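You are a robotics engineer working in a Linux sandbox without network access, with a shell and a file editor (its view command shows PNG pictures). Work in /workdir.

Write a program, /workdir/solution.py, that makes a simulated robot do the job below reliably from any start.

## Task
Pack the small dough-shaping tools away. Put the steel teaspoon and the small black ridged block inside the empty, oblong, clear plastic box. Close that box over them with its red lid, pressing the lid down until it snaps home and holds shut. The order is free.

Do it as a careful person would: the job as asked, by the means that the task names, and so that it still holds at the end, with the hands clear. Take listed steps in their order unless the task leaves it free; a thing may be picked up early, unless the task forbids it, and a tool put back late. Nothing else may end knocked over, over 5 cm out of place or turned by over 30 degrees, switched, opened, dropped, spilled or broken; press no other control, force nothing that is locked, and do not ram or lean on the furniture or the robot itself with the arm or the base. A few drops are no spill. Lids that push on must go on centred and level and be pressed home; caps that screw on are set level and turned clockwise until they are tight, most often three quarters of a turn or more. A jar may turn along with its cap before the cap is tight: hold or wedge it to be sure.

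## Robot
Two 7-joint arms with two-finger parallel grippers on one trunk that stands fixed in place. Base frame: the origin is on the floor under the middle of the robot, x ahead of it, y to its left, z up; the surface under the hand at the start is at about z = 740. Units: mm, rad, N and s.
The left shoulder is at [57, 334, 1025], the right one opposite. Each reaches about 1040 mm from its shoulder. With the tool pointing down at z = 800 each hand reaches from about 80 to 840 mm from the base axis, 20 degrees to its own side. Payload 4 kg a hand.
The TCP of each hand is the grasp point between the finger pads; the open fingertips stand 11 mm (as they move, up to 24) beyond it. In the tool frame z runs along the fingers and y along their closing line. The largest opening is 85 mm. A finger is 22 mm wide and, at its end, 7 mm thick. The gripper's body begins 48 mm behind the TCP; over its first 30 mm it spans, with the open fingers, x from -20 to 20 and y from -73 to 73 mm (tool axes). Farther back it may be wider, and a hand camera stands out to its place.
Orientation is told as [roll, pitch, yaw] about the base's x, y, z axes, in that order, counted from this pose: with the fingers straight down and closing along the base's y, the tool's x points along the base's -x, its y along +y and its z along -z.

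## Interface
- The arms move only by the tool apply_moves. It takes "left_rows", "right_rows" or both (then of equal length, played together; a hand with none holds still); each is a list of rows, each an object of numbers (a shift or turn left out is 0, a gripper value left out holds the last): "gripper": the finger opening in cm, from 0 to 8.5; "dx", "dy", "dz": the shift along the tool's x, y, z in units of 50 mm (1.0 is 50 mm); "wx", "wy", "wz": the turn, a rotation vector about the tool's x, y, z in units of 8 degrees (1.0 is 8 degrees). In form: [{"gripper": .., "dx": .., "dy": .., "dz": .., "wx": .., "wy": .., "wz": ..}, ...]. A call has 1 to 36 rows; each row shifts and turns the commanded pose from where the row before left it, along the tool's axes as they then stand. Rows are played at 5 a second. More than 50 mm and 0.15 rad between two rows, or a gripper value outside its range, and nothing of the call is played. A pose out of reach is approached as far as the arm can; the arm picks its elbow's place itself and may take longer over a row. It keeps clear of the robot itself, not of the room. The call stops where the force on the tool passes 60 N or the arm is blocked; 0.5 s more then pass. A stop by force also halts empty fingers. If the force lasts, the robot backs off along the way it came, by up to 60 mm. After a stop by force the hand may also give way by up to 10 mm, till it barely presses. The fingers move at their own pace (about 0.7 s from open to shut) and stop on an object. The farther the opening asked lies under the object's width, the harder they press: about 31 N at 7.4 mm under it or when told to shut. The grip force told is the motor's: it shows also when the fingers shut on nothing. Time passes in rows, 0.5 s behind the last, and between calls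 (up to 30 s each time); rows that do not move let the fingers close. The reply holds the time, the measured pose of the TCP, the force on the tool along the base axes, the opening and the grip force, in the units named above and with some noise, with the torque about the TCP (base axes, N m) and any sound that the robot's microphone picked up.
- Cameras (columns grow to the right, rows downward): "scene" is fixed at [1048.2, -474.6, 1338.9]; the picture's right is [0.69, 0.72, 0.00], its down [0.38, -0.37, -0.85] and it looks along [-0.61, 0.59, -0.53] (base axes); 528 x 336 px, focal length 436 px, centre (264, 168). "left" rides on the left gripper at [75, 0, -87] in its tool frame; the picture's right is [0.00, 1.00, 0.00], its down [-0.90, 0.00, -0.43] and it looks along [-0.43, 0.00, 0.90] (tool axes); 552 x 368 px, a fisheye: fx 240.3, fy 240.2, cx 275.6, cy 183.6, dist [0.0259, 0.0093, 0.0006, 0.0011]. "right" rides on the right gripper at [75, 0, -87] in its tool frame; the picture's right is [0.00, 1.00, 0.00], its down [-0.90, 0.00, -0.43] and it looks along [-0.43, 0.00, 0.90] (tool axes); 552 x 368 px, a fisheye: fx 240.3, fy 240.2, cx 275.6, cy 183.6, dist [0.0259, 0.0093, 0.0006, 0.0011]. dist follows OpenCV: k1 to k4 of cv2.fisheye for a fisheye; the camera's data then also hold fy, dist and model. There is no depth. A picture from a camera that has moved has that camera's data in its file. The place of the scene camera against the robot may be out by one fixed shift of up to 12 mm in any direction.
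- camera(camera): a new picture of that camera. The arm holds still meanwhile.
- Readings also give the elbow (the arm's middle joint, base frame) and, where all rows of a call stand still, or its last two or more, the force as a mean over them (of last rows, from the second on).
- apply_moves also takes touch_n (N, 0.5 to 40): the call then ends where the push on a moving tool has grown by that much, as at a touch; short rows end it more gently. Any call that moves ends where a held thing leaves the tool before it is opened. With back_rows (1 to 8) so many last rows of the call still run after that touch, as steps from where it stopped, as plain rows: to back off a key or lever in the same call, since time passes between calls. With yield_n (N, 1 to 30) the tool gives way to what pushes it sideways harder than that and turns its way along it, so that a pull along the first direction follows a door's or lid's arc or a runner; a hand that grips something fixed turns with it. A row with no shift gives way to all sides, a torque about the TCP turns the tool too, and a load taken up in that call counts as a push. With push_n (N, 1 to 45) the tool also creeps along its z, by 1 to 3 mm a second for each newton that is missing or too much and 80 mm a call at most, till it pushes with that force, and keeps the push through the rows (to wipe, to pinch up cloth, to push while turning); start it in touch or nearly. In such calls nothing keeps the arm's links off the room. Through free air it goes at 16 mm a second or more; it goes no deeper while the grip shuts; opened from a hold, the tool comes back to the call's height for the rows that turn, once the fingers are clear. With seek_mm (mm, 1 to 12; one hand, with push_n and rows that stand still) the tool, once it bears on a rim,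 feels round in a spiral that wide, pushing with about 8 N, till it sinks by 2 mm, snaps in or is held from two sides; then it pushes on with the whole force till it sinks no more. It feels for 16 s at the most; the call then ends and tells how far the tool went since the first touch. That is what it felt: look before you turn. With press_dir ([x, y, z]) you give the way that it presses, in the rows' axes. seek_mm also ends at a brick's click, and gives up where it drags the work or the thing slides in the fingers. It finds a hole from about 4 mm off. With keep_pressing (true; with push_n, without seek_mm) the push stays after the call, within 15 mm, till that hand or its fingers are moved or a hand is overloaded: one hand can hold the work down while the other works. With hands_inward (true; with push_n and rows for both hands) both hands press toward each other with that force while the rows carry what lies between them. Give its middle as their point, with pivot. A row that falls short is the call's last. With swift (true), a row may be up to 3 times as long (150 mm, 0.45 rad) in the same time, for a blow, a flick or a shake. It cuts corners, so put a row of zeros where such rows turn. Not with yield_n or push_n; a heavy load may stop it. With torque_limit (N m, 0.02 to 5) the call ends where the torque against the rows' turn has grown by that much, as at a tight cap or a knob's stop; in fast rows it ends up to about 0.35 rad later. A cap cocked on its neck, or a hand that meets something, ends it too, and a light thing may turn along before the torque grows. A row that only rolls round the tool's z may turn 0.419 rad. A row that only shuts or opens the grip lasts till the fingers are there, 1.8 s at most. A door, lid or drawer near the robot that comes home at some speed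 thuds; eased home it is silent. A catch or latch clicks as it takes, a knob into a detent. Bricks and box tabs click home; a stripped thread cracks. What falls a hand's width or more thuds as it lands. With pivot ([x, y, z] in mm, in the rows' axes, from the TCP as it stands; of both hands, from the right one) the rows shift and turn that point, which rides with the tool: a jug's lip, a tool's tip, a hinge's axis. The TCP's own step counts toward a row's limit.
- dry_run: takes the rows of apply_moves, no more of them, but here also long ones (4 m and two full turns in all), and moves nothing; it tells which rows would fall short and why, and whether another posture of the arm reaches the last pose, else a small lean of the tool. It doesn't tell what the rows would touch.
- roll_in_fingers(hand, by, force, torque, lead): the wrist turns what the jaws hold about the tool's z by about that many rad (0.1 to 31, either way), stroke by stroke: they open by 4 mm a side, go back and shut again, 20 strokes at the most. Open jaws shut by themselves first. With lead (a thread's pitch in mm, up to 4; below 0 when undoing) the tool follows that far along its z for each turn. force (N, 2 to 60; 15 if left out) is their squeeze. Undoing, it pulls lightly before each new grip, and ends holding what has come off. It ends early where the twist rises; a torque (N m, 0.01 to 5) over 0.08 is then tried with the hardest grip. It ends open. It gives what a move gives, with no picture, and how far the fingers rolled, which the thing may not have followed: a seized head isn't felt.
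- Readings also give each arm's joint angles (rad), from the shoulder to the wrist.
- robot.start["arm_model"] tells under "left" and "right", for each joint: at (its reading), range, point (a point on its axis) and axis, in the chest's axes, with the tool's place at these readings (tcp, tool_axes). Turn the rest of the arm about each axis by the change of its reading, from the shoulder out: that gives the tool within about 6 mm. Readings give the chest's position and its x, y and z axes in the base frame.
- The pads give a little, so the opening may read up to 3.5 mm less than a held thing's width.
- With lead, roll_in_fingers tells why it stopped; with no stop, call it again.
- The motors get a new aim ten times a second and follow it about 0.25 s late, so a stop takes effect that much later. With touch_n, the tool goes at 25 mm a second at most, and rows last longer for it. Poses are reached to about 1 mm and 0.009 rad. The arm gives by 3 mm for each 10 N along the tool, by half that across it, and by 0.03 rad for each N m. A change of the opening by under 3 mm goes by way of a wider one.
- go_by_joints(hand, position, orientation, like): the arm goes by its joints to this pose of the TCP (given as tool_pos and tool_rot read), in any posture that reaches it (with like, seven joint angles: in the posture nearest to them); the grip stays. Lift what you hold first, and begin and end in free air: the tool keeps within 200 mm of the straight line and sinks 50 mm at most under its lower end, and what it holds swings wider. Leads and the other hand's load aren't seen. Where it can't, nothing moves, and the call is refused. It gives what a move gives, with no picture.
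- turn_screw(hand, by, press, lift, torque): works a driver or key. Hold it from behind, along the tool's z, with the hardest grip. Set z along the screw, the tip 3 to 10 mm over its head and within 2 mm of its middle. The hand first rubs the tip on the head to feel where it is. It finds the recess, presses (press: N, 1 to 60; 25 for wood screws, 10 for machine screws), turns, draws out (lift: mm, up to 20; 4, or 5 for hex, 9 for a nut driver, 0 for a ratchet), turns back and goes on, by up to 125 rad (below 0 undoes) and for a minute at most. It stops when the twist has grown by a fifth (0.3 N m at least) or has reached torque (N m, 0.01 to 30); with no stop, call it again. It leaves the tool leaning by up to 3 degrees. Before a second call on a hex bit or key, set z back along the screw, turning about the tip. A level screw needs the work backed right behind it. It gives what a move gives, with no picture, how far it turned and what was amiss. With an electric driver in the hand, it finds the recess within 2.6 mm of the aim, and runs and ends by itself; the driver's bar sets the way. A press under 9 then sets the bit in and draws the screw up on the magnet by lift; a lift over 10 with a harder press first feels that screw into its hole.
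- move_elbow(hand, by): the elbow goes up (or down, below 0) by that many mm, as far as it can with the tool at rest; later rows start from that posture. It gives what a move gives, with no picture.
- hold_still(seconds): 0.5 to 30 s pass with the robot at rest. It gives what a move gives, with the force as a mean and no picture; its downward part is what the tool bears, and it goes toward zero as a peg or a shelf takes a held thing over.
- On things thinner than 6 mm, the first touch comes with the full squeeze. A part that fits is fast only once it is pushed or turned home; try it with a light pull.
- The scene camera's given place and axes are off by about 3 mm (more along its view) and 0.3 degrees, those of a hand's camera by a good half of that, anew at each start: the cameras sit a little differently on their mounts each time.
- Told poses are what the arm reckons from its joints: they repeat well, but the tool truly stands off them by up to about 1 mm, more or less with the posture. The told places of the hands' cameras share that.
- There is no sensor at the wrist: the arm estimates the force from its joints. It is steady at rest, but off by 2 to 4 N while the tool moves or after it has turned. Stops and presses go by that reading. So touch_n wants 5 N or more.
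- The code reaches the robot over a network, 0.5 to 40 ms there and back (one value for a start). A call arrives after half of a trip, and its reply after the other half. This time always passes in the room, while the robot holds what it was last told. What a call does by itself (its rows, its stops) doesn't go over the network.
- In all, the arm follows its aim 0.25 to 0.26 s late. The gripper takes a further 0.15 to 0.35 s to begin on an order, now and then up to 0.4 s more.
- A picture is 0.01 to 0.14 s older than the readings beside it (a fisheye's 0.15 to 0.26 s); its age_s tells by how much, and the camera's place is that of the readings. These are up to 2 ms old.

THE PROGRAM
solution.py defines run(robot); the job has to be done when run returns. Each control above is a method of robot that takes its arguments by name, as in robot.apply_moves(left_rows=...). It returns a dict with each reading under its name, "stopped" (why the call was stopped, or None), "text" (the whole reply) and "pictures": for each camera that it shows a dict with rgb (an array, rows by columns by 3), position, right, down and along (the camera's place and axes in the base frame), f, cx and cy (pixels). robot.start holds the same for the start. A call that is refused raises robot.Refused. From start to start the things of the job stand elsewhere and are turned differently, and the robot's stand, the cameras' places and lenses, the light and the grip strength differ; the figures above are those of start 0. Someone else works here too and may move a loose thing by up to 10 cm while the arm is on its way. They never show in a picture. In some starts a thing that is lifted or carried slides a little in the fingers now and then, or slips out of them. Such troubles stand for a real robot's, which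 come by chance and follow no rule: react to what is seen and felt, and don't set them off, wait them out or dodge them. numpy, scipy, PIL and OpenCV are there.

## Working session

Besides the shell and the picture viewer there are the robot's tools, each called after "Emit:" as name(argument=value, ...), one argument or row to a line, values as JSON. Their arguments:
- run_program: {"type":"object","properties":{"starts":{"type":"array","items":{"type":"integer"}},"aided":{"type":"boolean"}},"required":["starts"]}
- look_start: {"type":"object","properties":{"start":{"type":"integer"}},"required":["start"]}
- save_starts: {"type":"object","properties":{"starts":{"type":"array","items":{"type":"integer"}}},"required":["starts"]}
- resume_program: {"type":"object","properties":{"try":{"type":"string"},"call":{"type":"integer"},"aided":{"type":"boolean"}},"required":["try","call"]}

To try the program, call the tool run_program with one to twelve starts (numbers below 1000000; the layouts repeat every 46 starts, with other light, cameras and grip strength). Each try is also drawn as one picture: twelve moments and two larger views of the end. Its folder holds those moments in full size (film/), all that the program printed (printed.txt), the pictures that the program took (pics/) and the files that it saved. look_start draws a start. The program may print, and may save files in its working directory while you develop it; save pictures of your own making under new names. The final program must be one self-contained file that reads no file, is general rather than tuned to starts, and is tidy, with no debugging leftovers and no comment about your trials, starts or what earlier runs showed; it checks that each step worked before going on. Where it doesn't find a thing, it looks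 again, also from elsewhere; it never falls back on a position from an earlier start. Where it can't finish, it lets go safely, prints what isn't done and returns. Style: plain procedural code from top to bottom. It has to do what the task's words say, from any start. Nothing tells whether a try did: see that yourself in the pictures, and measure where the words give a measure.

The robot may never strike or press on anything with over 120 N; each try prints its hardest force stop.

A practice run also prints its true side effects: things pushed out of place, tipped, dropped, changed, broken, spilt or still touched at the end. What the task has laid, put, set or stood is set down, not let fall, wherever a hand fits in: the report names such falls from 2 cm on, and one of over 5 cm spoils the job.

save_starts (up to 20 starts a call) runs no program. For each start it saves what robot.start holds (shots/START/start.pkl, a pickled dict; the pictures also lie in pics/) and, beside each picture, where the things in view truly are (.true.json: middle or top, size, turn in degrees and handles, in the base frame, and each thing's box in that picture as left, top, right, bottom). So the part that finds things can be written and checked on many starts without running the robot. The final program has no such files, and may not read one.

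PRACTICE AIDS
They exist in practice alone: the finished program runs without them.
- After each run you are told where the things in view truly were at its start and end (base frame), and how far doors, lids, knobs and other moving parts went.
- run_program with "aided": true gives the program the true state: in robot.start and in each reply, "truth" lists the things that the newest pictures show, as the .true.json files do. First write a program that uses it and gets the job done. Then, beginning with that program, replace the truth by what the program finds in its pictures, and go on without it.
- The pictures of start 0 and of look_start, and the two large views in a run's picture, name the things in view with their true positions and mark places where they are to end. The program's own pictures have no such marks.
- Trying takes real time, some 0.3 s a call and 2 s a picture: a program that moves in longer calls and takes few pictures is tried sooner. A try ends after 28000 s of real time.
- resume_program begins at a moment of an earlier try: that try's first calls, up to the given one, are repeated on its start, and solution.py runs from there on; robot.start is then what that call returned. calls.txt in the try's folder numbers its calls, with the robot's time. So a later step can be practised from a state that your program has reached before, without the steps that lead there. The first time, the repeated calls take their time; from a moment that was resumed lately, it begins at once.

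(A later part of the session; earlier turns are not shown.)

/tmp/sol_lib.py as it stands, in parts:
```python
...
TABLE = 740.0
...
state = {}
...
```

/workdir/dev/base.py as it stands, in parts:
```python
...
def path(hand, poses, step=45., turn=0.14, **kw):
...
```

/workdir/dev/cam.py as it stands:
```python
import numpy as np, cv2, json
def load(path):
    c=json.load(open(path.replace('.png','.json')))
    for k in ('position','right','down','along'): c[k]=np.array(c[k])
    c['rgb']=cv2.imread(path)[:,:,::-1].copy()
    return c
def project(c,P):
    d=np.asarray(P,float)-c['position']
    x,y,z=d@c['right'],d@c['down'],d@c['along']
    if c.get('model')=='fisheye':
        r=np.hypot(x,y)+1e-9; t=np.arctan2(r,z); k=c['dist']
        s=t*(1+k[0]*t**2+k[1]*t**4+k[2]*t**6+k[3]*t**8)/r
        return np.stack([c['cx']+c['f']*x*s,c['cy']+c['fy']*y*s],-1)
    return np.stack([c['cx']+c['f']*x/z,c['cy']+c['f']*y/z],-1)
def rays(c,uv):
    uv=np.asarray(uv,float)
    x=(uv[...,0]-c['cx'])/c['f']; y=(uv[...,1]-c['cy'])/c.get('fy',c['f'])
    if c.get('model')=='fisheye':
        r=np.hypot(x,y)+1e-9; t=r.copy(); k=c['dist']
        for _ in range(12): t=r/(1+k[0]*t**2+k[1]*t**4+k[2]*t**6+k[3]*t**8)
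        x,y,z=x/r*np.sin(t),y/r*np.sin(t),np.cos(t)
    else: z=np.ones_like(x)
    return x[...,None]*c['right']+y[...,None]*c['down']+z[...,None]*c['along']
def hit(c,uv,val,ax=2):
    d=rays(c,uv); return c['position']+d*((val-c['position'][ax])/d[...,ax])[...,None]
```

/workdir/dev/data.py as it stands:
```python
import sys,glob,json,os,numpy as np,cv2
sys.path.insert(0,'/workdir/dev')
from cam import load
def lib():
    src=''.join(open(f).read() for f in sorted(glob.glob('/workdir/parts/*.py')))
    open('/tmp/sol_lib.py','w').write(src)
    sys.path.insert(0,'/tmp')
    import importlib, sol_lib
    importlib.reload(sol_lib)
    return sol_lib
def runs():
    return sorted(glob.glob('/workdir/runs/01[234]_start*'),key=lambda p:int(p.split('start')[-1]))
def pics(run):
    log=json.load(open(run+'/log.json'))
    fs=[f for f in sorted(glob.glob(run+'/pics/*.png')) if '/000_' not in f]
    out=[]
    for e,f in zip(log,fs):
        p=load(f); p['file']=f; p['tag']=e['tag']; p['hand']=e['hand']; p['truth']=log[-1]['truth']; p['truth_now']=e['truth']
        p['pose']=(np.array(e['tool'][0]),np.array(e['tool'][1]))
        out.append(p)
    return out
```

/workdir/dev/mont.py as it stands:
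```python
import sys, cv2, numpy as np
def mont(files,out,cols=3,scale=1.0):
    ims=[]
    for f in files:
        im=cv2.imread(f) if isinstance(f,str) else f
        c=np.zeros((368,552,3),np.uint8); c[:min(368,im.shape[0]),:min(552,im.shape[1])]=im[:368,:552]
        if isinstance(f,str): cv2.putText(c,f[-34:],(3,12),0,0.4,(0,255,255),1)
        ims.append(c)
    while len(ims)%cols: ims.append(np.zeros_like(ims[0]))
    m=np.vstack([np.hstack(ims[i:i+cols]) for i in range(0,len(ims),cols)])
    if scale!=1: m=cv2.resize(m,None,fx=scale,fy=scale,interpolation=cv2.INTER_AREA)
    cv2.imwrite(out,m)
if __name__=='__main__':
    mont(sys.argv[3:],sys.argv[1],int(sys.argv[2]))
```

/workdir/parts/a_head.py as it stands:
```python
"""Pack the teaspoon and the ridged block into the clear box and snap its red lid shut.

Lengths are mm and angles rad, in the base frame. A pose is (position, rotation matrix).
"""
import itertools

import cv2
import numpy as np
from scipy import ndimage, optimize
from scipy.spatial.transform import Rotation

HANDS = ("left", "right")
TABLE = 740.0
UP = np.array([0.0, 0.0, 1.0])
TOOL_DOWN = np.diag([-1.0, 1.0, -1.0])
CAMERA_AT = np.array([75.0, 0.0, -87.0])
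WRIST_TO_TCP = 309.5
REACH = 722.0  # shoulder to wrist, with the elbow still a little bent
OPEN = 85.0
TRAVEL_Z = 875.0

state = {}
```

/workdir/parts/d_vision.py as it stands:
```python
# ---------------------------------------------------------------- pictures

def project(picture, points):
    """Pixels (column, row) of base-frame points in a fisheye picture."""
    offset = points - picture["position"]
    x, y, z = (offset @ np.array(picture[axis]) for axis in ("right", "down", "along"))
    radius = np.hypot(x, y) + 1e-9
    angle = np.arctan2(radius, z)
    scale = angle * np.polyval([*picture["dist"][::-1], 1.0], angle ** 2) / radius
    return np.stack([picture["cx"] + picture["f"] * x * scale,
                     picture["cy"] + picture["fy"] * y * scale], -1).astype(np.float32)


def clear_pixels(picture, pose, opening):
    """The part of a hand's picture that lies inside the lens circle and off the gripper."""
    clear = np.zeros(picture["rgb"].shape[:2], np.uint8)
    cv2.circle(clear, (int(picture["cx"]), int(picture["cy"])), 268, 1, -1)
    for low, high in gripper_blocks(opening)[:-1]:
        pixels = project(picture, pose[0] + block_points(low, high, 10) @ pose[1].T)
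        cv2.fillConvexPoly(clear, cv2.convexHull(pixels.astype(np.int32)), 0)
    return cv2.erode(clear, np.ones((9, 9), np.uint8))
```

View /tmp/m1.png

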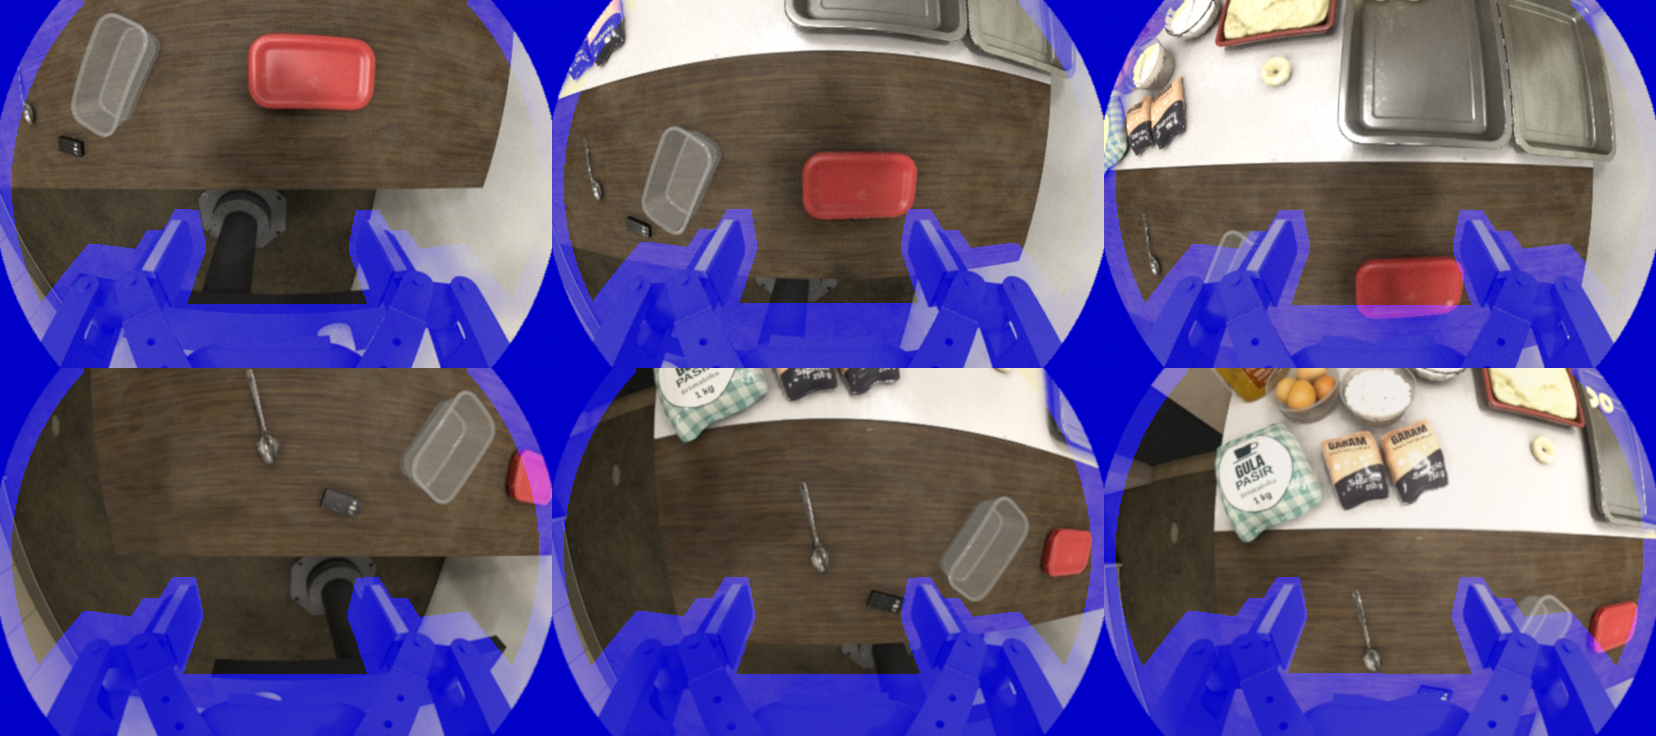

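```bash
cd /workdir && sed -i 's/(int(picture\["cx"\]), int(picture\["cy"\])), 268, 1, -1)/(int(picture["cx"]), int(picture["cy"])), int(1.11 * picture["f"]), 1, -1)/' parts/d_vision.py && cat > /tmp/t1.py <<'E'
import sys; sys.path.insert(0,'/workdir/dev')
from data import *
from mont import mont
L=lib()
ims=[]
for r in runs():
    s=int(r.split('start')[-1])
    if s not in (3,9,10,25,29,15): continue
    P=pics(r)
    want={3:('teaspoon',),9:('food box',),10:('food box',),25:('food box',),29:('food box',),15:('small ridged block',)}[s]
    ims+=[p['file'] for p in P if p['tag'] in want]
mont(ims,'/tmp/m1.png',3)
E
python /tmp/t1.py
```

```text
(no output)
```

View /tmp/m1.png

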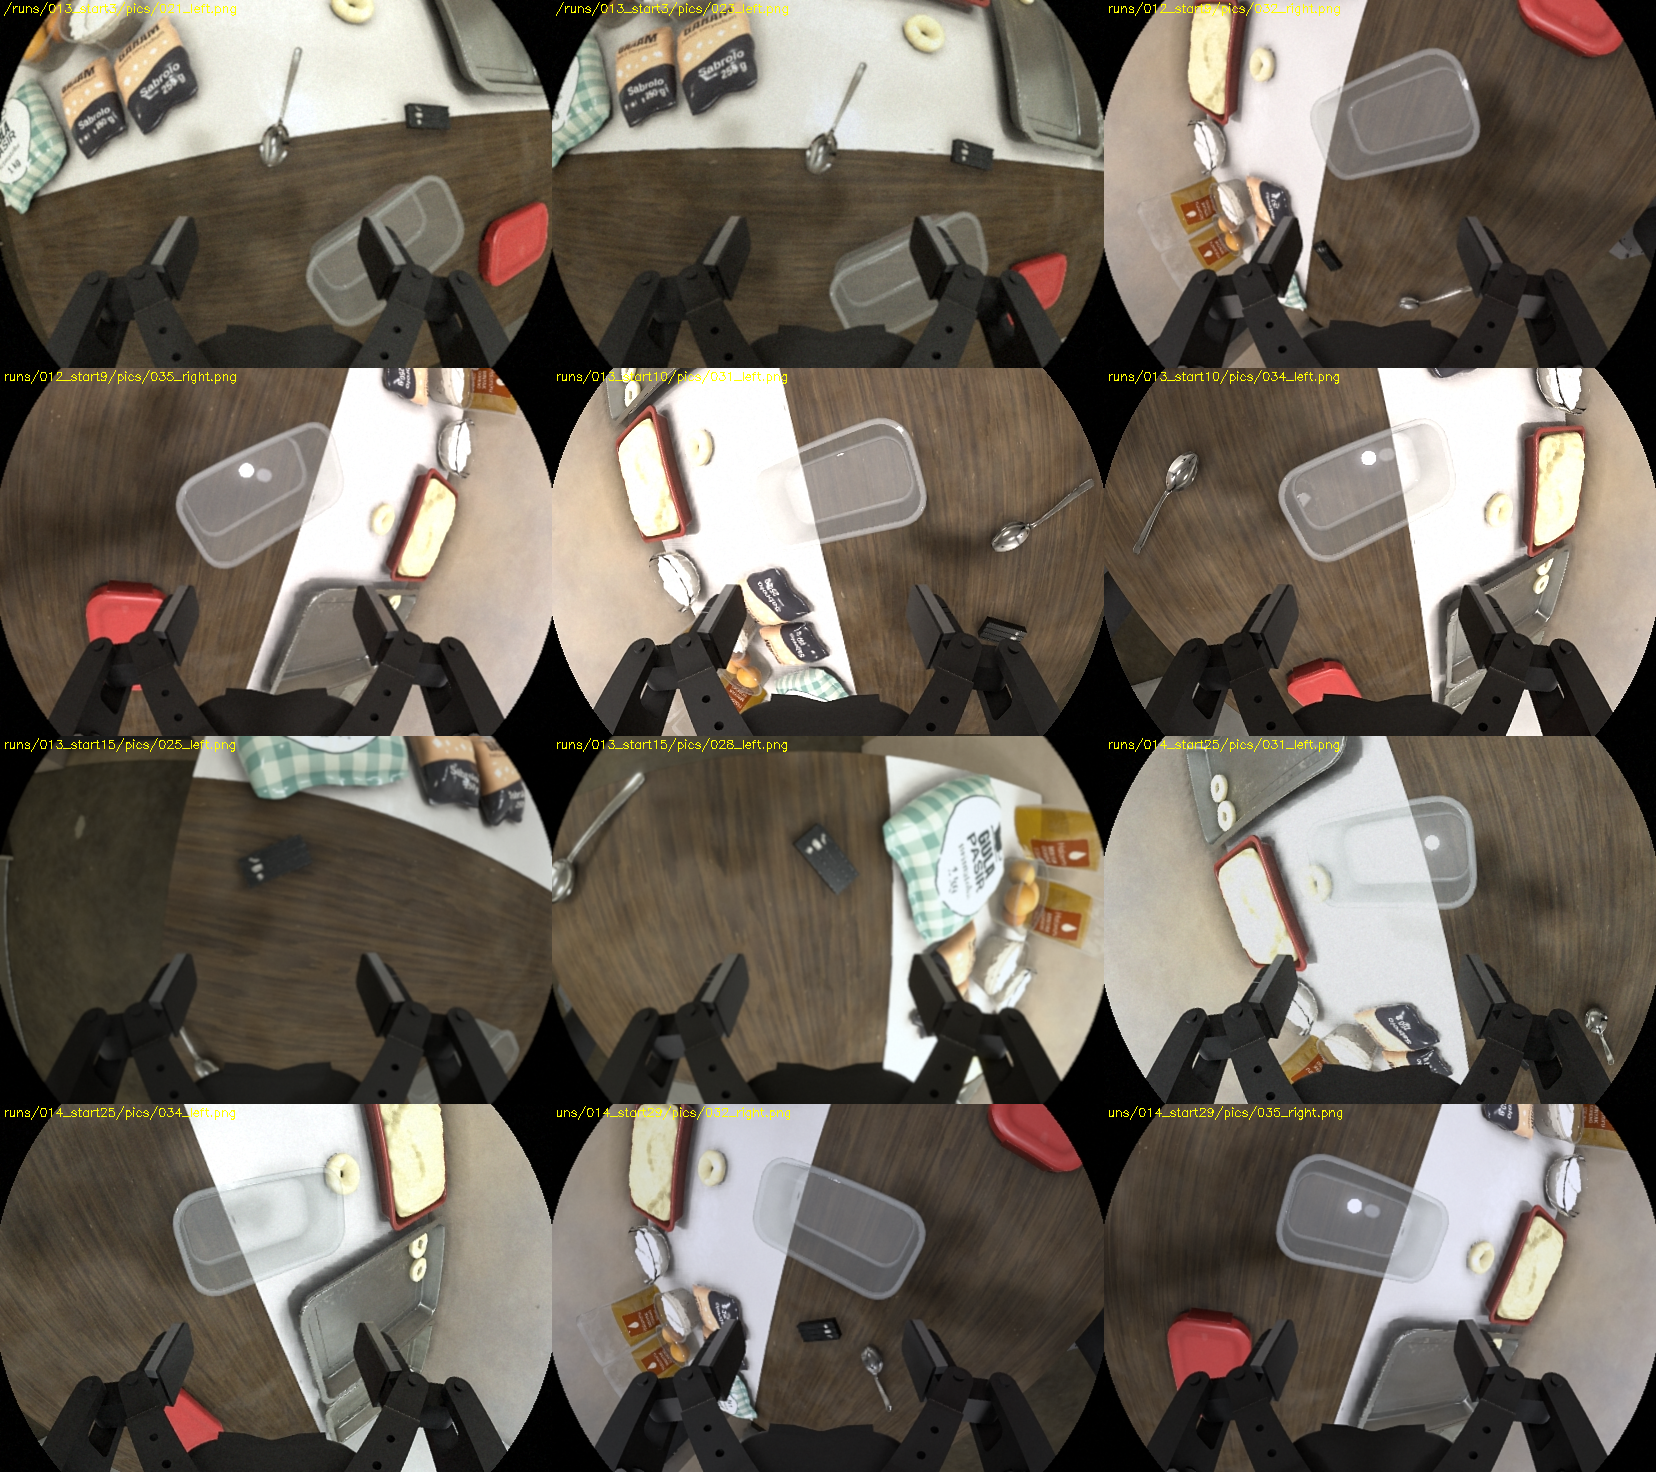

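```bash
cd /workdir && cat >> parts/d_vision.py <<'E'


def plan_view(picture, height, area=AREA, cell=2.0):
    """The picture laid flat at a height: log colours, and where they are valid. Rows run along x."""
    x, y = np.meshgrid(np.arange(*area[0], cell), np.arange(*area[1], cell), indexing="ij")
    pixels = project(picture, np.stack([x, y, np.full_like(x, height)], -1))
    colours = cv2.remap(np.log(picture["rgb"].astype(np.float32) + 4), pixels, None, cv2.INTER_LINEAR)
    return colours, cv2.remap(picture["clear"], pixels, None, cv2.INTER_NEAREST) > 0
E
sed -i 's/^TRAVEL_Z = 875.0/TRAVEL_Z = 875.0\nAREA = ((420.0, 1120.0), (-480.0, 720.0))  # where things are looked for: x range, y range/' parts/a_head.py
cat > /tmp/t1.py <<'E'
import sys; sys.path.insert(0,'/workdir/dev')
from data import *
L=lib()
rows=[]
for r in runs():
    s=int(r.split('start')[-1])
    P=pics(r)
    out=[]
    for p in P[:6]:
        p['clear']=L.clear_pixels(p,p['pose'],85)
        c,v=L.plan_view(p,740)
        lid=p['truth']['lid']['centre']
        X=420+2*np.arange(c.shape[0])[:,None]+0*c[...,0]; Y=-480+2*np.arange(c.shape[1])[None]+0*c[...,0]
        def f(m):
            m=m&v
            if m.sum()<50: return '      -      '
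            q=np.median(c[m],0); 
            return f"{np.exp(q[1]):3.0f} {np.median((c[...,0]-c[...,1])[m]):.2f} {np.median((c[...,1]-c[...,2])[m]):.2f}"
        wood=(X>lid[0]-180)&(X<lid[0]+180)&(Y>-300)&(Y<450)
        mat=(X>lid[0]+215)&(X<lid[0]+260)&(Y>-50)&(Y<150)
        floor=(X<lid[0]-220)&(Y>200)
        def near(n,rad): 
            t=p['truth'][n]['centre']; return np.hypot(X-t[0],Y-t[1])<rad
        if p in (P[1],P[4]) if False else (p is P[1] or p is P[4]):
            print(s,p['hand'][0],'wood',f(wood),'| mat',f(mat),'| floor',f(floor),'| block',f(near('small ridged block',11)),'| box',f(near('food box',20)),'| lid',f(near('lid',30)))
E
python /tmp/t1.py
```

```text
0 r wood  80 0.18 0.24 | mat 254 0.02 0.03 | floor  58 0.12 0.28 | block  49 0.05 0.10 | box 126 0.06 0.07 | lid  60 0.98 0.08
0 l wood  78 0.19 0.26 | mat 244 0.03 0.05 | floor  51 0.12 0.28 | block  49 0.02 0.06 | box 119 0.05 0.09 | lid  84 0.91 0.09
1 r wood  86 0.20 0.30 | mat 259 0.00 0.02 | floor  58 0.15 0.34 | block  56 0.05 0.13 | box 131 0.08 0.13 | lid  71 0.92 0.13
1 l wood  92 0.18 0.30 | mat 247 0.01 0.03 | floor  60 0.12 0.32 | block  60 0.03 0.11 | box 136 0.06 0.14 | lid  96 0.88 0.14
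2 r wood  89 0.17 0.21 | mat 259 0.00 0.00 | floor  62 0.10 0.27 | block 109 0.01 -0.03 | box       -       | lid  98 0.83 0.02
2 l wood  76 0.17 0.23 | mat 231 0.03 0.03 | floor  50 0.10 0.26 | block  82 0.02 0.04 | box 113 0.05 0.06 | lid  81 0.88 0.06
3 r wood  71 0.16 0.28 | mat 225 -0.00 0.04 | floor  55 0.12 0.32 | block  67 -0.01 0.04 | box 114 0.03 0.10 | lid  56 0.87 0.10
3 l wood  90 0.15 0.28 | mat 258 0.00 0.00 | floor  64 0.10 0.29 | block  61 0.01 0.09 | box 145 0.03 0.11 | lid  94 0.87 0.11
4 r wood  75 0.17 0.30 | mat 234 0.02 0.06 | floor  66 0.14 0.34 | block  42 0.02 0.12 | box 119 0.05 0.12 | lid  80 0.86 0.11
4 l wood  73 0.22 0.32 | mat 218 0.07 0.09 | floor  62 0.17 0.34 | block  51 0.05 0.09 | box 114 0.10 0.14 | lid  80 0.93 0.14
6 r wood  80 0.21 0.30 | mat 245 0.03 0.05 | floor  52 0.16 0.34 | block  41 0.07 0.12 | box 128 0.09 0.13 | lid  68 0.91 0.12
6 l wood  90 0.08 0.22 | mat 253 -0.09 -0.02 | floor  54 0.01 0.23 | block 109 -0.09 -0.02 | box 135 -0.06 0.05 | lid  94 0.79 0.05
8 r wood  81 0.16 0.25 | mat 252 0.01 0.03 | floor  71 0.11 0.31 | block  31 0.02 0.11 | box 131 0.03 0.09 | lid  65 0.97 0.09
8 l wood  85 0.18 0.27 | mat 245 0.02 0.04 | floor  73 0.11 0.30 | block  70 0.04 0.10 | box 135 0.07 0.12 | lid  86 0.89 0.10
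9 r wood  88 0.18 0.22 | mat 259 0.00 0.00 | floor  74 0.14 0.24 | block  38 0.03 0.05 | box 133 0.07 0.04 | lid  95 0.81 0.02
9 l wood  77 0.12 0.20 | mat 225 -0.03 0.00 | floor  66 0.06 0.20 | block 106 -0.06 -0.04 | box 114 -0.02 0.03 | lid  80 0.81 0.03
10 r wood  74 0.14 0.20 | mat 244 -0.01 -0.01 | floor  46 0.08 0.24 | block  24 -0.01 0.05 | box 106 -0.00 0.01 | lid  65 0.86 0.02
10 l wood  86 0.19 0.23 | mat 246 0.03 0.02 | floor  51 0.11 0.24 | block  44 0.03 0.04 | box 132 0.07 0.05 | lid  89 0.92 0.06
12 r wood  71 0.16 0.26 | mat 218 0.00 0.03 | floor  58 0.10 0.30 | block  42 0.01 0.08 | box  98 0.03 0.06 | lid  89 0.72 0.04
12 l wood  78 0.18 0.26 | mat 221 0.02 0.05 | floor  66 0.11 0.27 | block  99 0.03 0.01 | box 116 0.04 0.08 | lid  79 0.90 0.09
13 r wood  87 0.14 0.22 | mat 258 0.00 0.01 | floor  73 0.08 0.28 | block       -       | box 133 0.02 0.05 | lid  74 0.86 0.04
13 l wood  83 0.12 0.21 | mat 243 -0.02 0.01 | floor  66 0.05 0.24 | block       -       | box 123 -0.00 0.04 | lid  84 0.84 0.04
15 r wood  87 0.23 0.30 | mat 259 0.00 0.02 | floor  73 0.17 0.34 | block       -       | box 126 0.08 0.13 | lid 103 0.77 0.09
15 l wood  79 0.14 0.23 | mat 227 -0.01 0.03 | floor  67 0.07 0.24 | block  35 -0.03 0.05 | box 123 0.03 0.07 | lid  79 0.86 0.06
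16 r wood  81 0.25 0.38 | mat 259 0.00 0.11 | floor  59 0.20 0.42 | block  41 0.13 0.29 | box 120 0.13 0.20 | lid  86 0.93 0.20
16 l wood  90 0.17 0.28 | mat 259 0.00 0.01 | floor  68 0.11 0.28 | block 103 0.00 0.05 | box 134 0.06 0.11 | lid  93 0.87 0.11
17 r wood  89 0.18 0.27 | mat 255 0.01 0.03 | floor  70 0.11 0.31 | block  43 0.01 0.11 | box 135 0.06 0.10 | lid 115 0.70 0.06
17 l wood  76 0.17 0.25 | mat 223 0.02 0.04 | floor  58 0.10 0.28 | block  58 0.01 0.04 | box 119 0.05 0.09 | lid  81 0.90 0.08
19 r wood  66 0.17 0.26 | mat 209 0.02 0.04 | floor  48 0.12 0.30 | block  41 0.00 0.02 | box  96 0.03 0.08 | lid  47 1.00 0.10
19 l wood  83 0.24 0.25 | mat 247 0.05 0.04 | floor  54 0.18 0.27 | block  70 0.08 0.04 | box       -       | lid  87 0.95 0.08
22 r wood  82 0.09 0.16 | mat 257 -0.04 -0.01 | floor  67 0.04 0.20 | block  66 -0.06 -0.01 | box 125 -0.05 -0.01 | lid  62 0.80 -0.01
22 l wood  71 0.13 0.18 | mat 219 -0.00 -0.01 | floor  53 0.06 0.19 | block  86 -0.03 -0.03 | box 110 0.01 0.01 | lid  75 0.87 0.01
23 r wood  78 0.21 0.28 | mat 221 0.00 0.03 | floor  60 0.16 0.32 | block       -       | box 109 0.06 0.10 | lid  62 0.90 0.11
23 l wood 101 0.24 0.30 | mat 259 0.00 0.01 | floor  71 0.18 0.31 | block  71 0.11 0.12 | box 149 0.11 0.13 | lid 104 0.91 0.13
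24 r wood  68 0.25 0.30 | mat 214 0.08 0.08 | floor  55 0.21 0.34 | block  76 0.12 0.11 | box 106 0.13 0.13 | lid  51 1.06 0.14
24 l wood  79 0.28 0.32 | mat 246 0.05 0.08 | floor  58 0.22 0.34 | block  60 0.12 0.09 | box 125 0.15 0.14 | lid  82 0.98 0.15
25 r wood  77 0.16 0.24 | mat 210 0.01 0.03 | floor  56 0.10 0.27 | block  31 0.16 0.21 | box 195 -0.00 0.03 | lid  59 0.96 0.07
25 l wood  78 0.12 0.20 | mat 208 -0.02 0.00 | floor  52 0.05 0.21 | block  58 -0.05 -0.01 | box 211 -0.03 0.00 | lid  81 0.86 0.03
29 r wood  66 0.14 0.17 | mat 207 -0.01 -0.05 | floor  51 0.09 0.19 | block  35 -0.02 -0.03 | box 107 0.02 -0.01 | lid  71 0.84 -0.02
29 l wood  86 0.14 0.23 | mat 259 0.00 0.00 | floor  63 0.08 0.23 | block  91 -0.02 0.01 | box 127 0.00 0.06 | lid  91 0.84 0.06
```

```bash
cd /workdir && cat >> parts/d_vision.py <<'E'


def wood_colour(picture):
    """The commonest brown on the table: all colours are judged against it."""
    colours, valid = plan_view(picture, TABLE, ((560, 900), (-350, 500)), 4.0)
    samples = cv2.blur(colours, (3, 3))[valid]
    warmth = samples[:, 0] - samples[:, 2]
    brown = samples[(warmth > 0.15) & (samples[:, 0] - samples[:, 1] < 0.5) & (samples[:, 1] < np.log(150))]
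    if len(brown) < 100:
        return state["wood"][picture["hand"]]
    light = np.median(brown[:, 1])
    return light + np.median(brown - brown[:, 1:2], axis=0)


def features(picture, height, area=AREA, cell=2.0):
    """Plan views of lightness, greyness and redness (all 0 on the bare wood), and their valid part."""
    colours, valid = plan_view(picture, height, area, cell)
    red, green, blue = np.moveaxis(colours - picture["wood"], -1, 0)
    return green, (blue - red) / 0.35, (red - green) / 0.7, valid
E
cat > /tmp/t1.py <<'E'
import sys; sys.path.insert(0,'/workdir/dev')
from data import *
L=lib()
rows=[]
sel={3:[2,5],10:[2,4],15:[4,5]}
for r in runs():
    s=int(r.split('start')[-1])
    if s not in sel: continue
    P=pics(r)
    for i in sel[s]:
        p=P[i]
        p['clear']=L.clear_pixels(p,p['pose'],85); p['wood']=L.wood_colour(p).astype(np.float32)
        l,g,rd,v=L.features(p,747)
        c,_=L.plan_view(p,747)
        u=lambda a,lo,hi: cv2.cvtColor((np.clip((a-lo)/(hi-lo),0,1)*255*v).astype(np.uint8),cv2.COLOR_GRAY2BGR)
        rows.append(np.hstack([(np.exp(c)-4).astype(np.uint8)[:,:,::-1][::-1,::-1],u(g,-0.3,1.3)[::-1,::-1],u(l,-1,1.2)[::-1,::-1]]))
cv2.imwrite('/tmp/m1.png',np.vstack(rows))
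E
python /tmp/t1.py
```

```text
(no output)
```

View /tmp/m1.png

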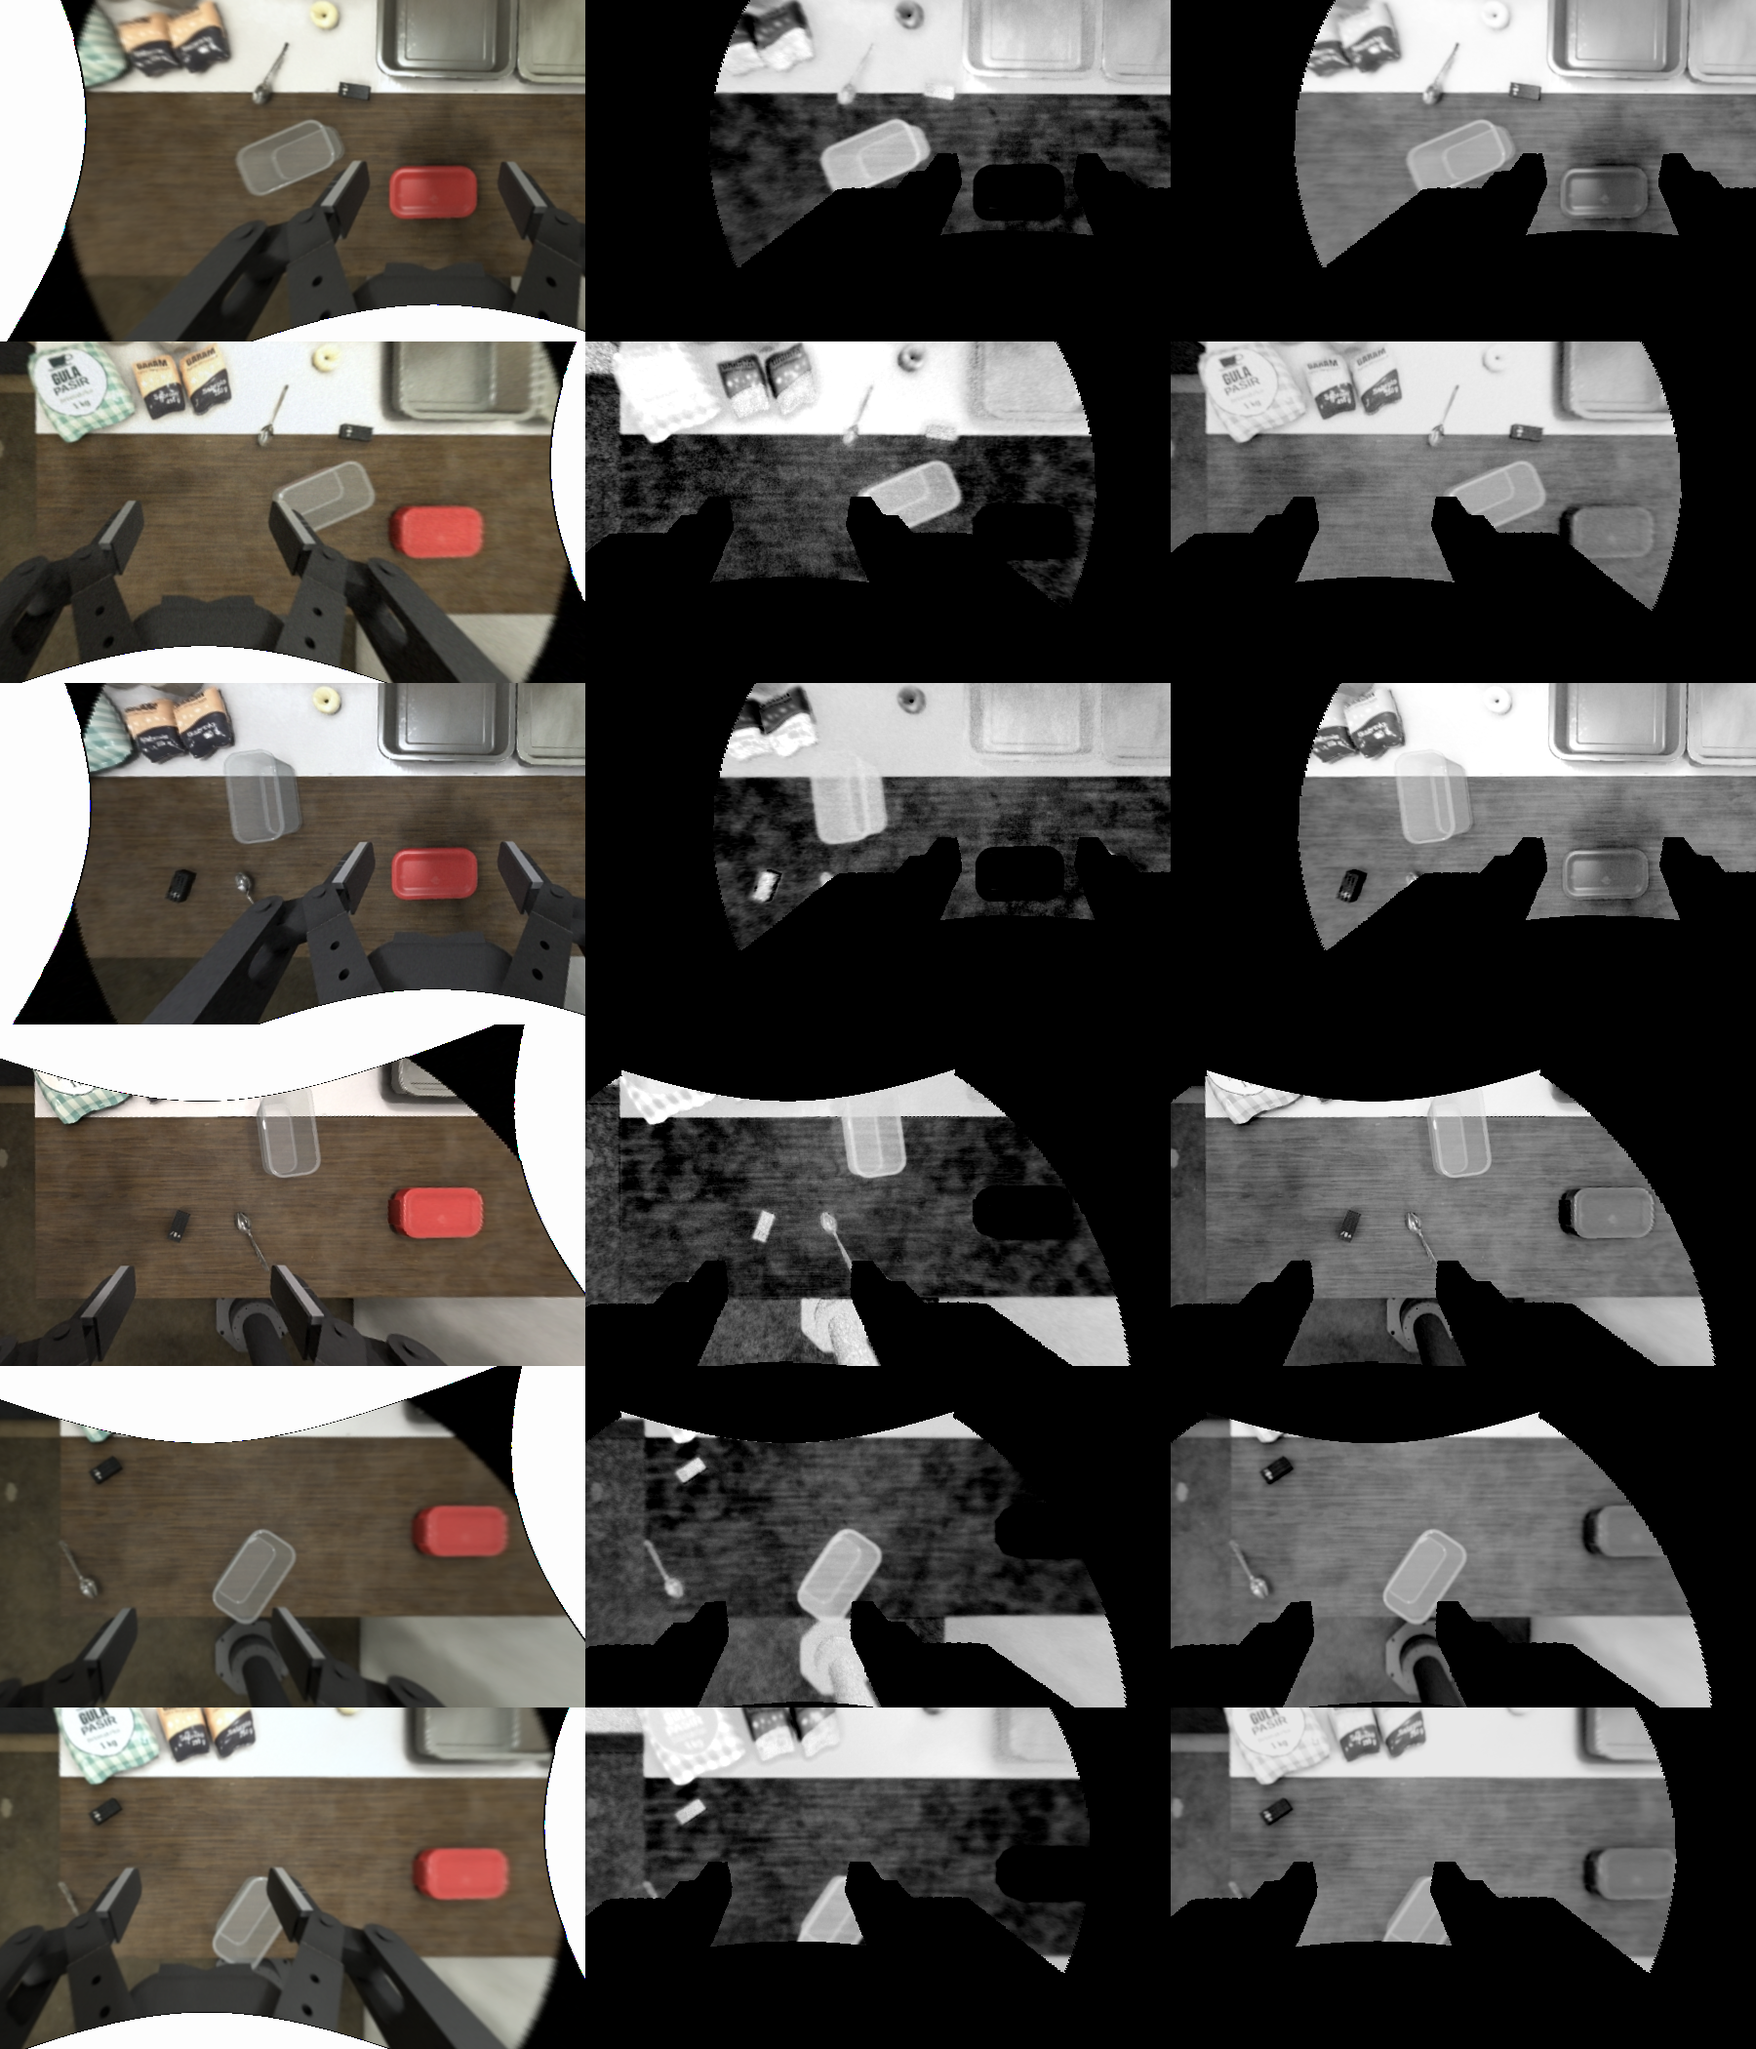

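```bash
cd /workdir && python - <<'E'
src=open('parts/d_vision.py').read()
src=src[:src.index('def features(')]
open('parts/d_vision.py','w').write(src+'''def ramp(values, low, high):
    return np.clip((values - low) / (high - low), 0, 1).astype(np.float32)


def disc(diameter, cell):
    return cv2.getStructuringElement(cv2.MORPH_ELLIPSE, (2 * int(diameter / cell / 2) + 1,) * 2)


def layers(picture, height, area=AREA, cell=2.0):
    """Plan views, each from 0 to 1, of what the picture shows at a height."""
    colours, valid = plan_view(picture, height, area, cell)
    red, light, blue = np.moveaxis(colours - picture["wood"], -1, 0).astype(np.float32)
    grey = ramp(cv2.GaussianBlur(blue - red, None, 1.2 / cell), 0.07, 0.24)
    filled = cv2.morphologyEx(light, cv2.MORPH_CLOSE, disc(36, cell))
    white = cv2.morphologyEx((filled > 0.72).astype(np.uint8), cv2.MORPH_OPEN, disc(34, cell))
    white = cv2.dilate(white, disc(8, cell)) > 0
    reds = ramp(red - light, 0.2, 0.5)
    thing = np.where(white, ramp(filled - light, 0.06, 0.3), grey)
    ridge = cv2.morphologyEx(cv2.GaussianBlur(light, None, 1.0 / cell), cv2.MORPH_TOPHAT, disc(12, cell))
    found = dict(seen=np.ones_like(light), red=reds, thing=thing, white=white,
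                 dark=thing * ramp(light, 0.65, 0.4),
                 haze=np.where(white, 1, grey * ramp(light, -0.1, 0.15)),
                 rim=np.where(white, 0, grey * ramp(ridge, 0.01, 0.08)))
    found = {name: (layer * valid).astype(np.float32) for name, layer in found.items()}
    return dict(found, corner=np.array([area[0][0], area[1][0]]), cell=cell)


# ---------------------------------------------------------------- finding things

def outline(length, width, radius, count=48):
    """Points evenly spread round a rounded oblong, and its outward normals there."""
    angles = np.concatenate([np.linspace(q, q + 1, 12) for q in range(4)] + [[4]]) * np.pi / 2
    normals = np.c_[np.cos(angles), np.sin(angles)]
    corners = np.r_[np.repeat([[1, 1], [-1, 1], [-1, -1], [1, -1]], 12, axis=0), [[1, 1]]]
    points = corners * [length / 2 - radius, width / 2 - radius] + radius * normals
    along = np.r_[0, np.cumsum(np.linalg.norm(np.diff(points, axis=0), axis=1))]
    even = (np.arange(count) + 0.5) * along[-1] / count
    return [np.c_[np.interp(even, along, v[:, 0]), np.interp(even, along, v[:, 1])] for v in (points, normals)]


def lattice(length, width, columns, rows, middle=0.0):
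    return np.array(list(itertools.product(np.linspace(-length / 2, length / 2, columns) + middle,
                                           np.linspace(-width / 2, width / 2, rows))))


def mean_under(view, layer, places, points):
    """The mean of a layer under a shape's points, for each place (x, y, yaw) of that shape."""
    x, y, yaw = np.asarray(places, np.float32).T[:, :, None]
    u, v = points.astype(np.float32).T
    rows = (x - view["corner"][0] + u * np.cos(yaw) - v * np.sin(yaw)) / view["cell"]
    columns = (y - view["corner"][1] + u * np.sin(yaw) + v * np.cos(yaw)) / view["cell"]
    return cv2.remap(view[layer], columns.astype(np.float32), rows.astype(np.float32), cv2.INTER_LINEAR).mean(1)


def likeness(kind, view, places):
    """How well a kind of thing fits each place: about 1 at best."""
    def mean(layer, points):
        return mean_under(view, layer, places, points)

    def crowded(layer, points):
        return mean(layer, points) + 1 - mean("seen", points)

    if kind == "block":
        return mean("dark", lattice(52, 20, 7, 3)) - crowded("thing", outline(72, 40, 8, 24)[0])
    if kind == "spoon":
        bowl = mean("thing", outline(34, 18, 9, 10)[0] + [46, 0])
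        handle = np.minimum(mean("thing", lattice(30, 0, 5, 1, -50)), mean("thing", lattice(35, 0, 5, 1, -5)))
        around = np.r_[lattice(85, 26, 8, 2, -32), outline(62, 44, 22, 12)[0][[0, 1, 2, 3, 8, 9, 10, 11]] + [46, 0]]
        return np.sqrt(bowl * handle) - crowded("thing", around)
    if kind == "lid":
        return (mean("red", outline(160, 88, 18, 32)[0]) * mean("red", lattice(110, 40, 4, 2))
                - crowded("red", outline(182, 110, 28, 32)[0]))
    rim = outline(158, 86, 20)[0]
    seen_rim = mean("rim", rim) - 0.5 * (mean("rim", outline(144, 72, 14)[0]) + mean("rim", outline(172, 100, 26)[0]))
    return seen_rim / np.maximum(1 - mean("white", rim), 0.5) * mean("haze", lattice(130, 60, 6, 3)) ** 3


def search(kind, picture, area=AREA, height=None):
    """The best place (x, y, yaw) for a thing in a picture, and its likeness."""
    layer, reach, full_turn = {"block": ("dark", 16, np.pi), "spoon": ("thing", 3, 2 * np.pi),
                               "lid": ("red", 50, np.pi), "box": ("haze", 50, np.pi)}[kind]
    view = layers(picture, height or HEIGHT[kind], area)
    likely = cv2.blur(view[layer], (1 + reach // 2,) * 2) > (0.3 if kind == "spoon" else 0.7)
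    spots = np.argwhere(likely[::2, ::2]) * 2 * view["cell"] + view["corner"]
    if not len(spots):
        return None, 0.0
    spots = spots[:30000]
    yaws = np.arange(0, full_turn, np.radians(5))
    scores = np.array([likeness(kind, view, np.c_[spots, np.full(len(spots), yaw)]) for yaw in yaws])
    best_yaw, best_spot = np.unravel_index(np.argmax(scores), scores.shape)
    place = np.r_[spots[best_spot], yaws[best_yaw]]
    steps = np.array(list(itertools.product(range(-3, 4), repeat=3))) * [1, 1, 0.02]
    scores = likeness(kind, view, place + steps)
    weights = np.exp((scores - scores.max()) / 0.02)
    return place + weights @ steps / weights.sum(), float(scores.max())
''')
E
sed -i 's/^TRAVEL_Z = 875.0/TRAVEL_Z = 875.0\nHEIGHT = {"block": 751.0, "spoon": 748.0, "lid": 758.0, "box": 801.0}  # of the outline that is seen/' parts/a_head.py
cat > /tmp/t2.py <<'E'
import sys,time; sys.path.insert(0,'/workdir/dev')
from data import *
from multiprocessing import Pool
import pickle
cv2.setNumThreads(1)
L=lib()
N={'block':'small ridged block','spoon':'teaspoon','lid':'lid','box':'food box'}
kinds=sys.argv[1:] or list(N)
def job(r):
    out=[]
    for i,p in enumerate(pics(r)):
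        p['clear']=L.clear_pixels(p,p['pose'],85); p['wood']=L.wood_colour(p)
        for k in kinds:
            t0=time.time()
            pl,sc=L.search(k,p)
            t=p['truth_now'].get(N[k],p['truth'][N[k]])
            if pl is None: e=np.array([999,999,0.])
            else:
                a=np.degrees(pl[2])-t['yaw']; m=360 if k=='spoon' else 180
                e=np.r_[pl[:2]-t['centre'][:2],(a+m/2)%m-m/2]
            out.append(dict(run=int(r.split('start')[-1]),i=i,kind=k,close=p['tag']==N[k],survey=p['tag']=='survey',e=e,sc=sc,t=time.time()-t0,file=p['file'],pl=pl))
    return out
if __name__=='__main__':
    with Pool(os.cpu_count()) as P: R=sum(P.map(job,runs()),[])
    pickle.dump(R,open('/tmp/R.pkl','wb'))
    np.set_printoptions(precision=2,suppress=True,linewidth=200)
    for k in kinds:
        Q=[r for r in R if r['kind']==k]
        ok=lambda r:np.hypot(*r['e'][:2])<15 and abs(r['e'][2])<15
        print(k,'time',np.mean([r['t'] for r in Q]))
        print('  false top',sorted([(round(r['sc'],2),r['run'],r['i'],int(np.hypot(*r['e'][:2]))) for r in Q if not ok(r)])[::-1][:10])
        print('  survey best',sorted([(round(max([r['sc'] for r in Q if r['run']==s and r['survey'] and ok(r)]+[0]),2),s) for s in {r['run'] for r in Q}])[:8])
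        C=[r for r in Q if r['close']]
        print('  close low',sorted([(round(r['sc'],2),r['run'],r['i'],ok(r)) for r in C])[:6])
        E=np.array([r['e'] for r in C if ok(r)]); print('  close err rms',np.sqrt((E**2).mean(0)),'max',abs(E).max(0))
E
nproc; time python /tmp/t2.py
```

```text
2
block time 0.1577756438936506
  false top [(0.77, 24, 2, 450), (0.73, 19, 10, 4), (0.72, 8, 2, 633), (0.72, 1, 2, 542), (0.72, 0, 2, 515), (0.71, 23, 2, 629), (0.66, 19, 8, 166), (0.66, 13, 6, 550), (0.66, 0, 5, 362), (0.65, 23, 5, 227)]
  survey best [(0.9, 3), (0.93, 6), (0.94, 16), (0.94, 22), (0.96, 9), (0.96, 12), (0.96, 17), (0.96, 24)]
  close low [(0.45, 6, 9, np.False_), (0.52, 3, 8, np.False_), (0.57, 6, 8, np.False_), (0.57, 22, 9, np.False_), (0.59, 16, 9, np.False_), (0.62, 9, 9, np.False_)]
  close err rms [2.69 2.16 3.66] max [7.34 4.92 8.5 ]
spoon time 0.5027161981378283
  false top [(0.9, 19, 2, 635), (0.87, 25, 11, 504), (0.84, 3, 5, 294), (0.83, 8, 5, 389), (0.81, 10, 5, 445), (0.8, 25, 5, 534), (0.79, 22, 5, 669), (0.79, 19, 9, 679), (0.78, 24, 10, 419), (0.78, 19, 5, 682)]
  survey best [(0.83, 15), (0.84, 2), (0.84, 22), (0.85, 25), (0.87, 3), (0.9, 13), (0.91, 8), (0.91, 16)]
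  close low [(0.79, 25, 7, np.True_), (0.83, 25, 6, np.True_), (0.85, 24, 7, np.True_), (0.86, 3, 6, np.True_), (0.87, 8, 6, np.True_), (0.88, 23, 6, np.True_)]
  close err rms [2.92 1.98 1.05] max [11.89  5.05  2.57]
lid time 0.0921363183430263
  false top [(0.84, 24, 4, 16), (0.82, 17, 5, 15), (0.79, 15, 5, 15), (0.78, 1, 5, 19), (0.77, 19, 4, 15), (0.77, 8, 4, 16), (0.74, 13, 5, 16), (0.7, 6, 5, 15), (0.59, 1, 4, 21), (0.46, 4, 5, 46)]
  survey best [(0.91, 17), (0.92, 12), (0.93, 15), (0.94, 23), (0.95, 0), (0.95, 3), (0.96, 19), (0.97, 8)]
  close low [(0.81, 17, 13, np.True_), (0.82, 12, 13, np.True_), (0.82, 17, 12, np.True_), (0.84, 6, 13, np.True_), (0.84, 15, 13, np.True_), (0.85, 2, 13, np.True_)]
  close err rms [1.62 2.19 0.5 ] max [4.52 4.83 0.9 ]
box time 0.5342335394450597
  false top [(0.51, 4, 2, 507), (0.5, 16, 2, 592), (0.48, 8, 2, 611), (0.47, 24, 2, 386), (0.46, 19, 2, 503), (0.45, 17, 2, 428), (0.45, 15, 2, 561), (0.45, 2, 2, 447), (0.43, 23, 2, 585), (0.42, 6, 2, 371)]
  survey best [(0.62, 2), (0.65, 15), (0.65, 17), (0.65, 24), (0.68, 25), (0.69, 8), (0.7, 9), (0.71, 4)]
  close low [(0.3, 25, 10, np.True_), (0.42, 9, 11, np.True_), (0.47, 24, 10, np.True_), (0.5, 24, 11, np.True_), (0.51, 4, 11, np.True_), (0.55, 25, 11, np.True_)]
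  close err rms [1.92 2.74 1.57] max [4.99 7.99 8.51]
real	3m19.893s
user	5m43.795s
sys	0m18.793s
```

```bash
cd /workdir && cat > dev/show.py <<'E'
import sys,pickle; sys.path.insert(0,'/workdir/dev')
from data import *
L=lib()
R=pickle.load(open('/tmp/R.pkl','rb'))
kind=sys.argv[1]; lay=sys.argv[2].split(',')
N={'block':'small ridged block','spoon':'teaspoon','lid':'lid','box':'food box'}
cols=[]
for a in sys.argv[3:]:
    tr=a.endswith('t'); s,i=map(int,a.rstrip('t').split(':'))
    r=[x for x in R if x['run']==s and x['i']==i and x['kind']==kind][0]
    p=pics([q for q in runs() if q.endswith(f'start{s}')][0])[i]
    p['clear']=L.clear_pixels(p,p['pose'],85); p['wood']=L.wood_colour(p)
    c=p['truth'][N[kind]]['centre'] if tr else r['pl']
    area=((c[0]-110,c[0]+109.9),(c[1]-110,c[1]+109.9))
    col,_=L.plan_view(p,L.HEIGHT[kind],area,2.0); v=L.layers(p,L.HEIGHT[kind],area,2.0)
    ims=[np.clip(np.exp(col)-4,0,255).astype(np.uint8)[:,:,::-1]]+[cv2.cvtColor((v[k]*255).astype(np.uint8),cv2.COLOR_GRAY2BGR) for k in lay]
    ims=[cv2.resize(im[::-1,::-1].copy(),None,fx=2,fy=2,interpolation=cv2.INTER_NEAREST) for im in ims]
    cv2.putText(ims[0],f"{a} {r['sc']:.2f} y{np.degrees(r['pl'][2]):.0f}",(2,12),0,0.45,(0,0,255),1)
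    cols.append(np.vstack(ims))
cv2.imwrite('/tmp/m1.png',np.hstack(cols))
E
python dev/show.py block thing,dark 6:9t 3:8t 6:8t 22:9t 24:2 8:2 13:6 19:10 && cp /tmp/m1.png /tmp/m2.png && python dev/show.py spoon thing,white 19:2 25:11 3:5 8:5 10:5 25:7t 24:7t 3:6t
```

```text
(no output)
```

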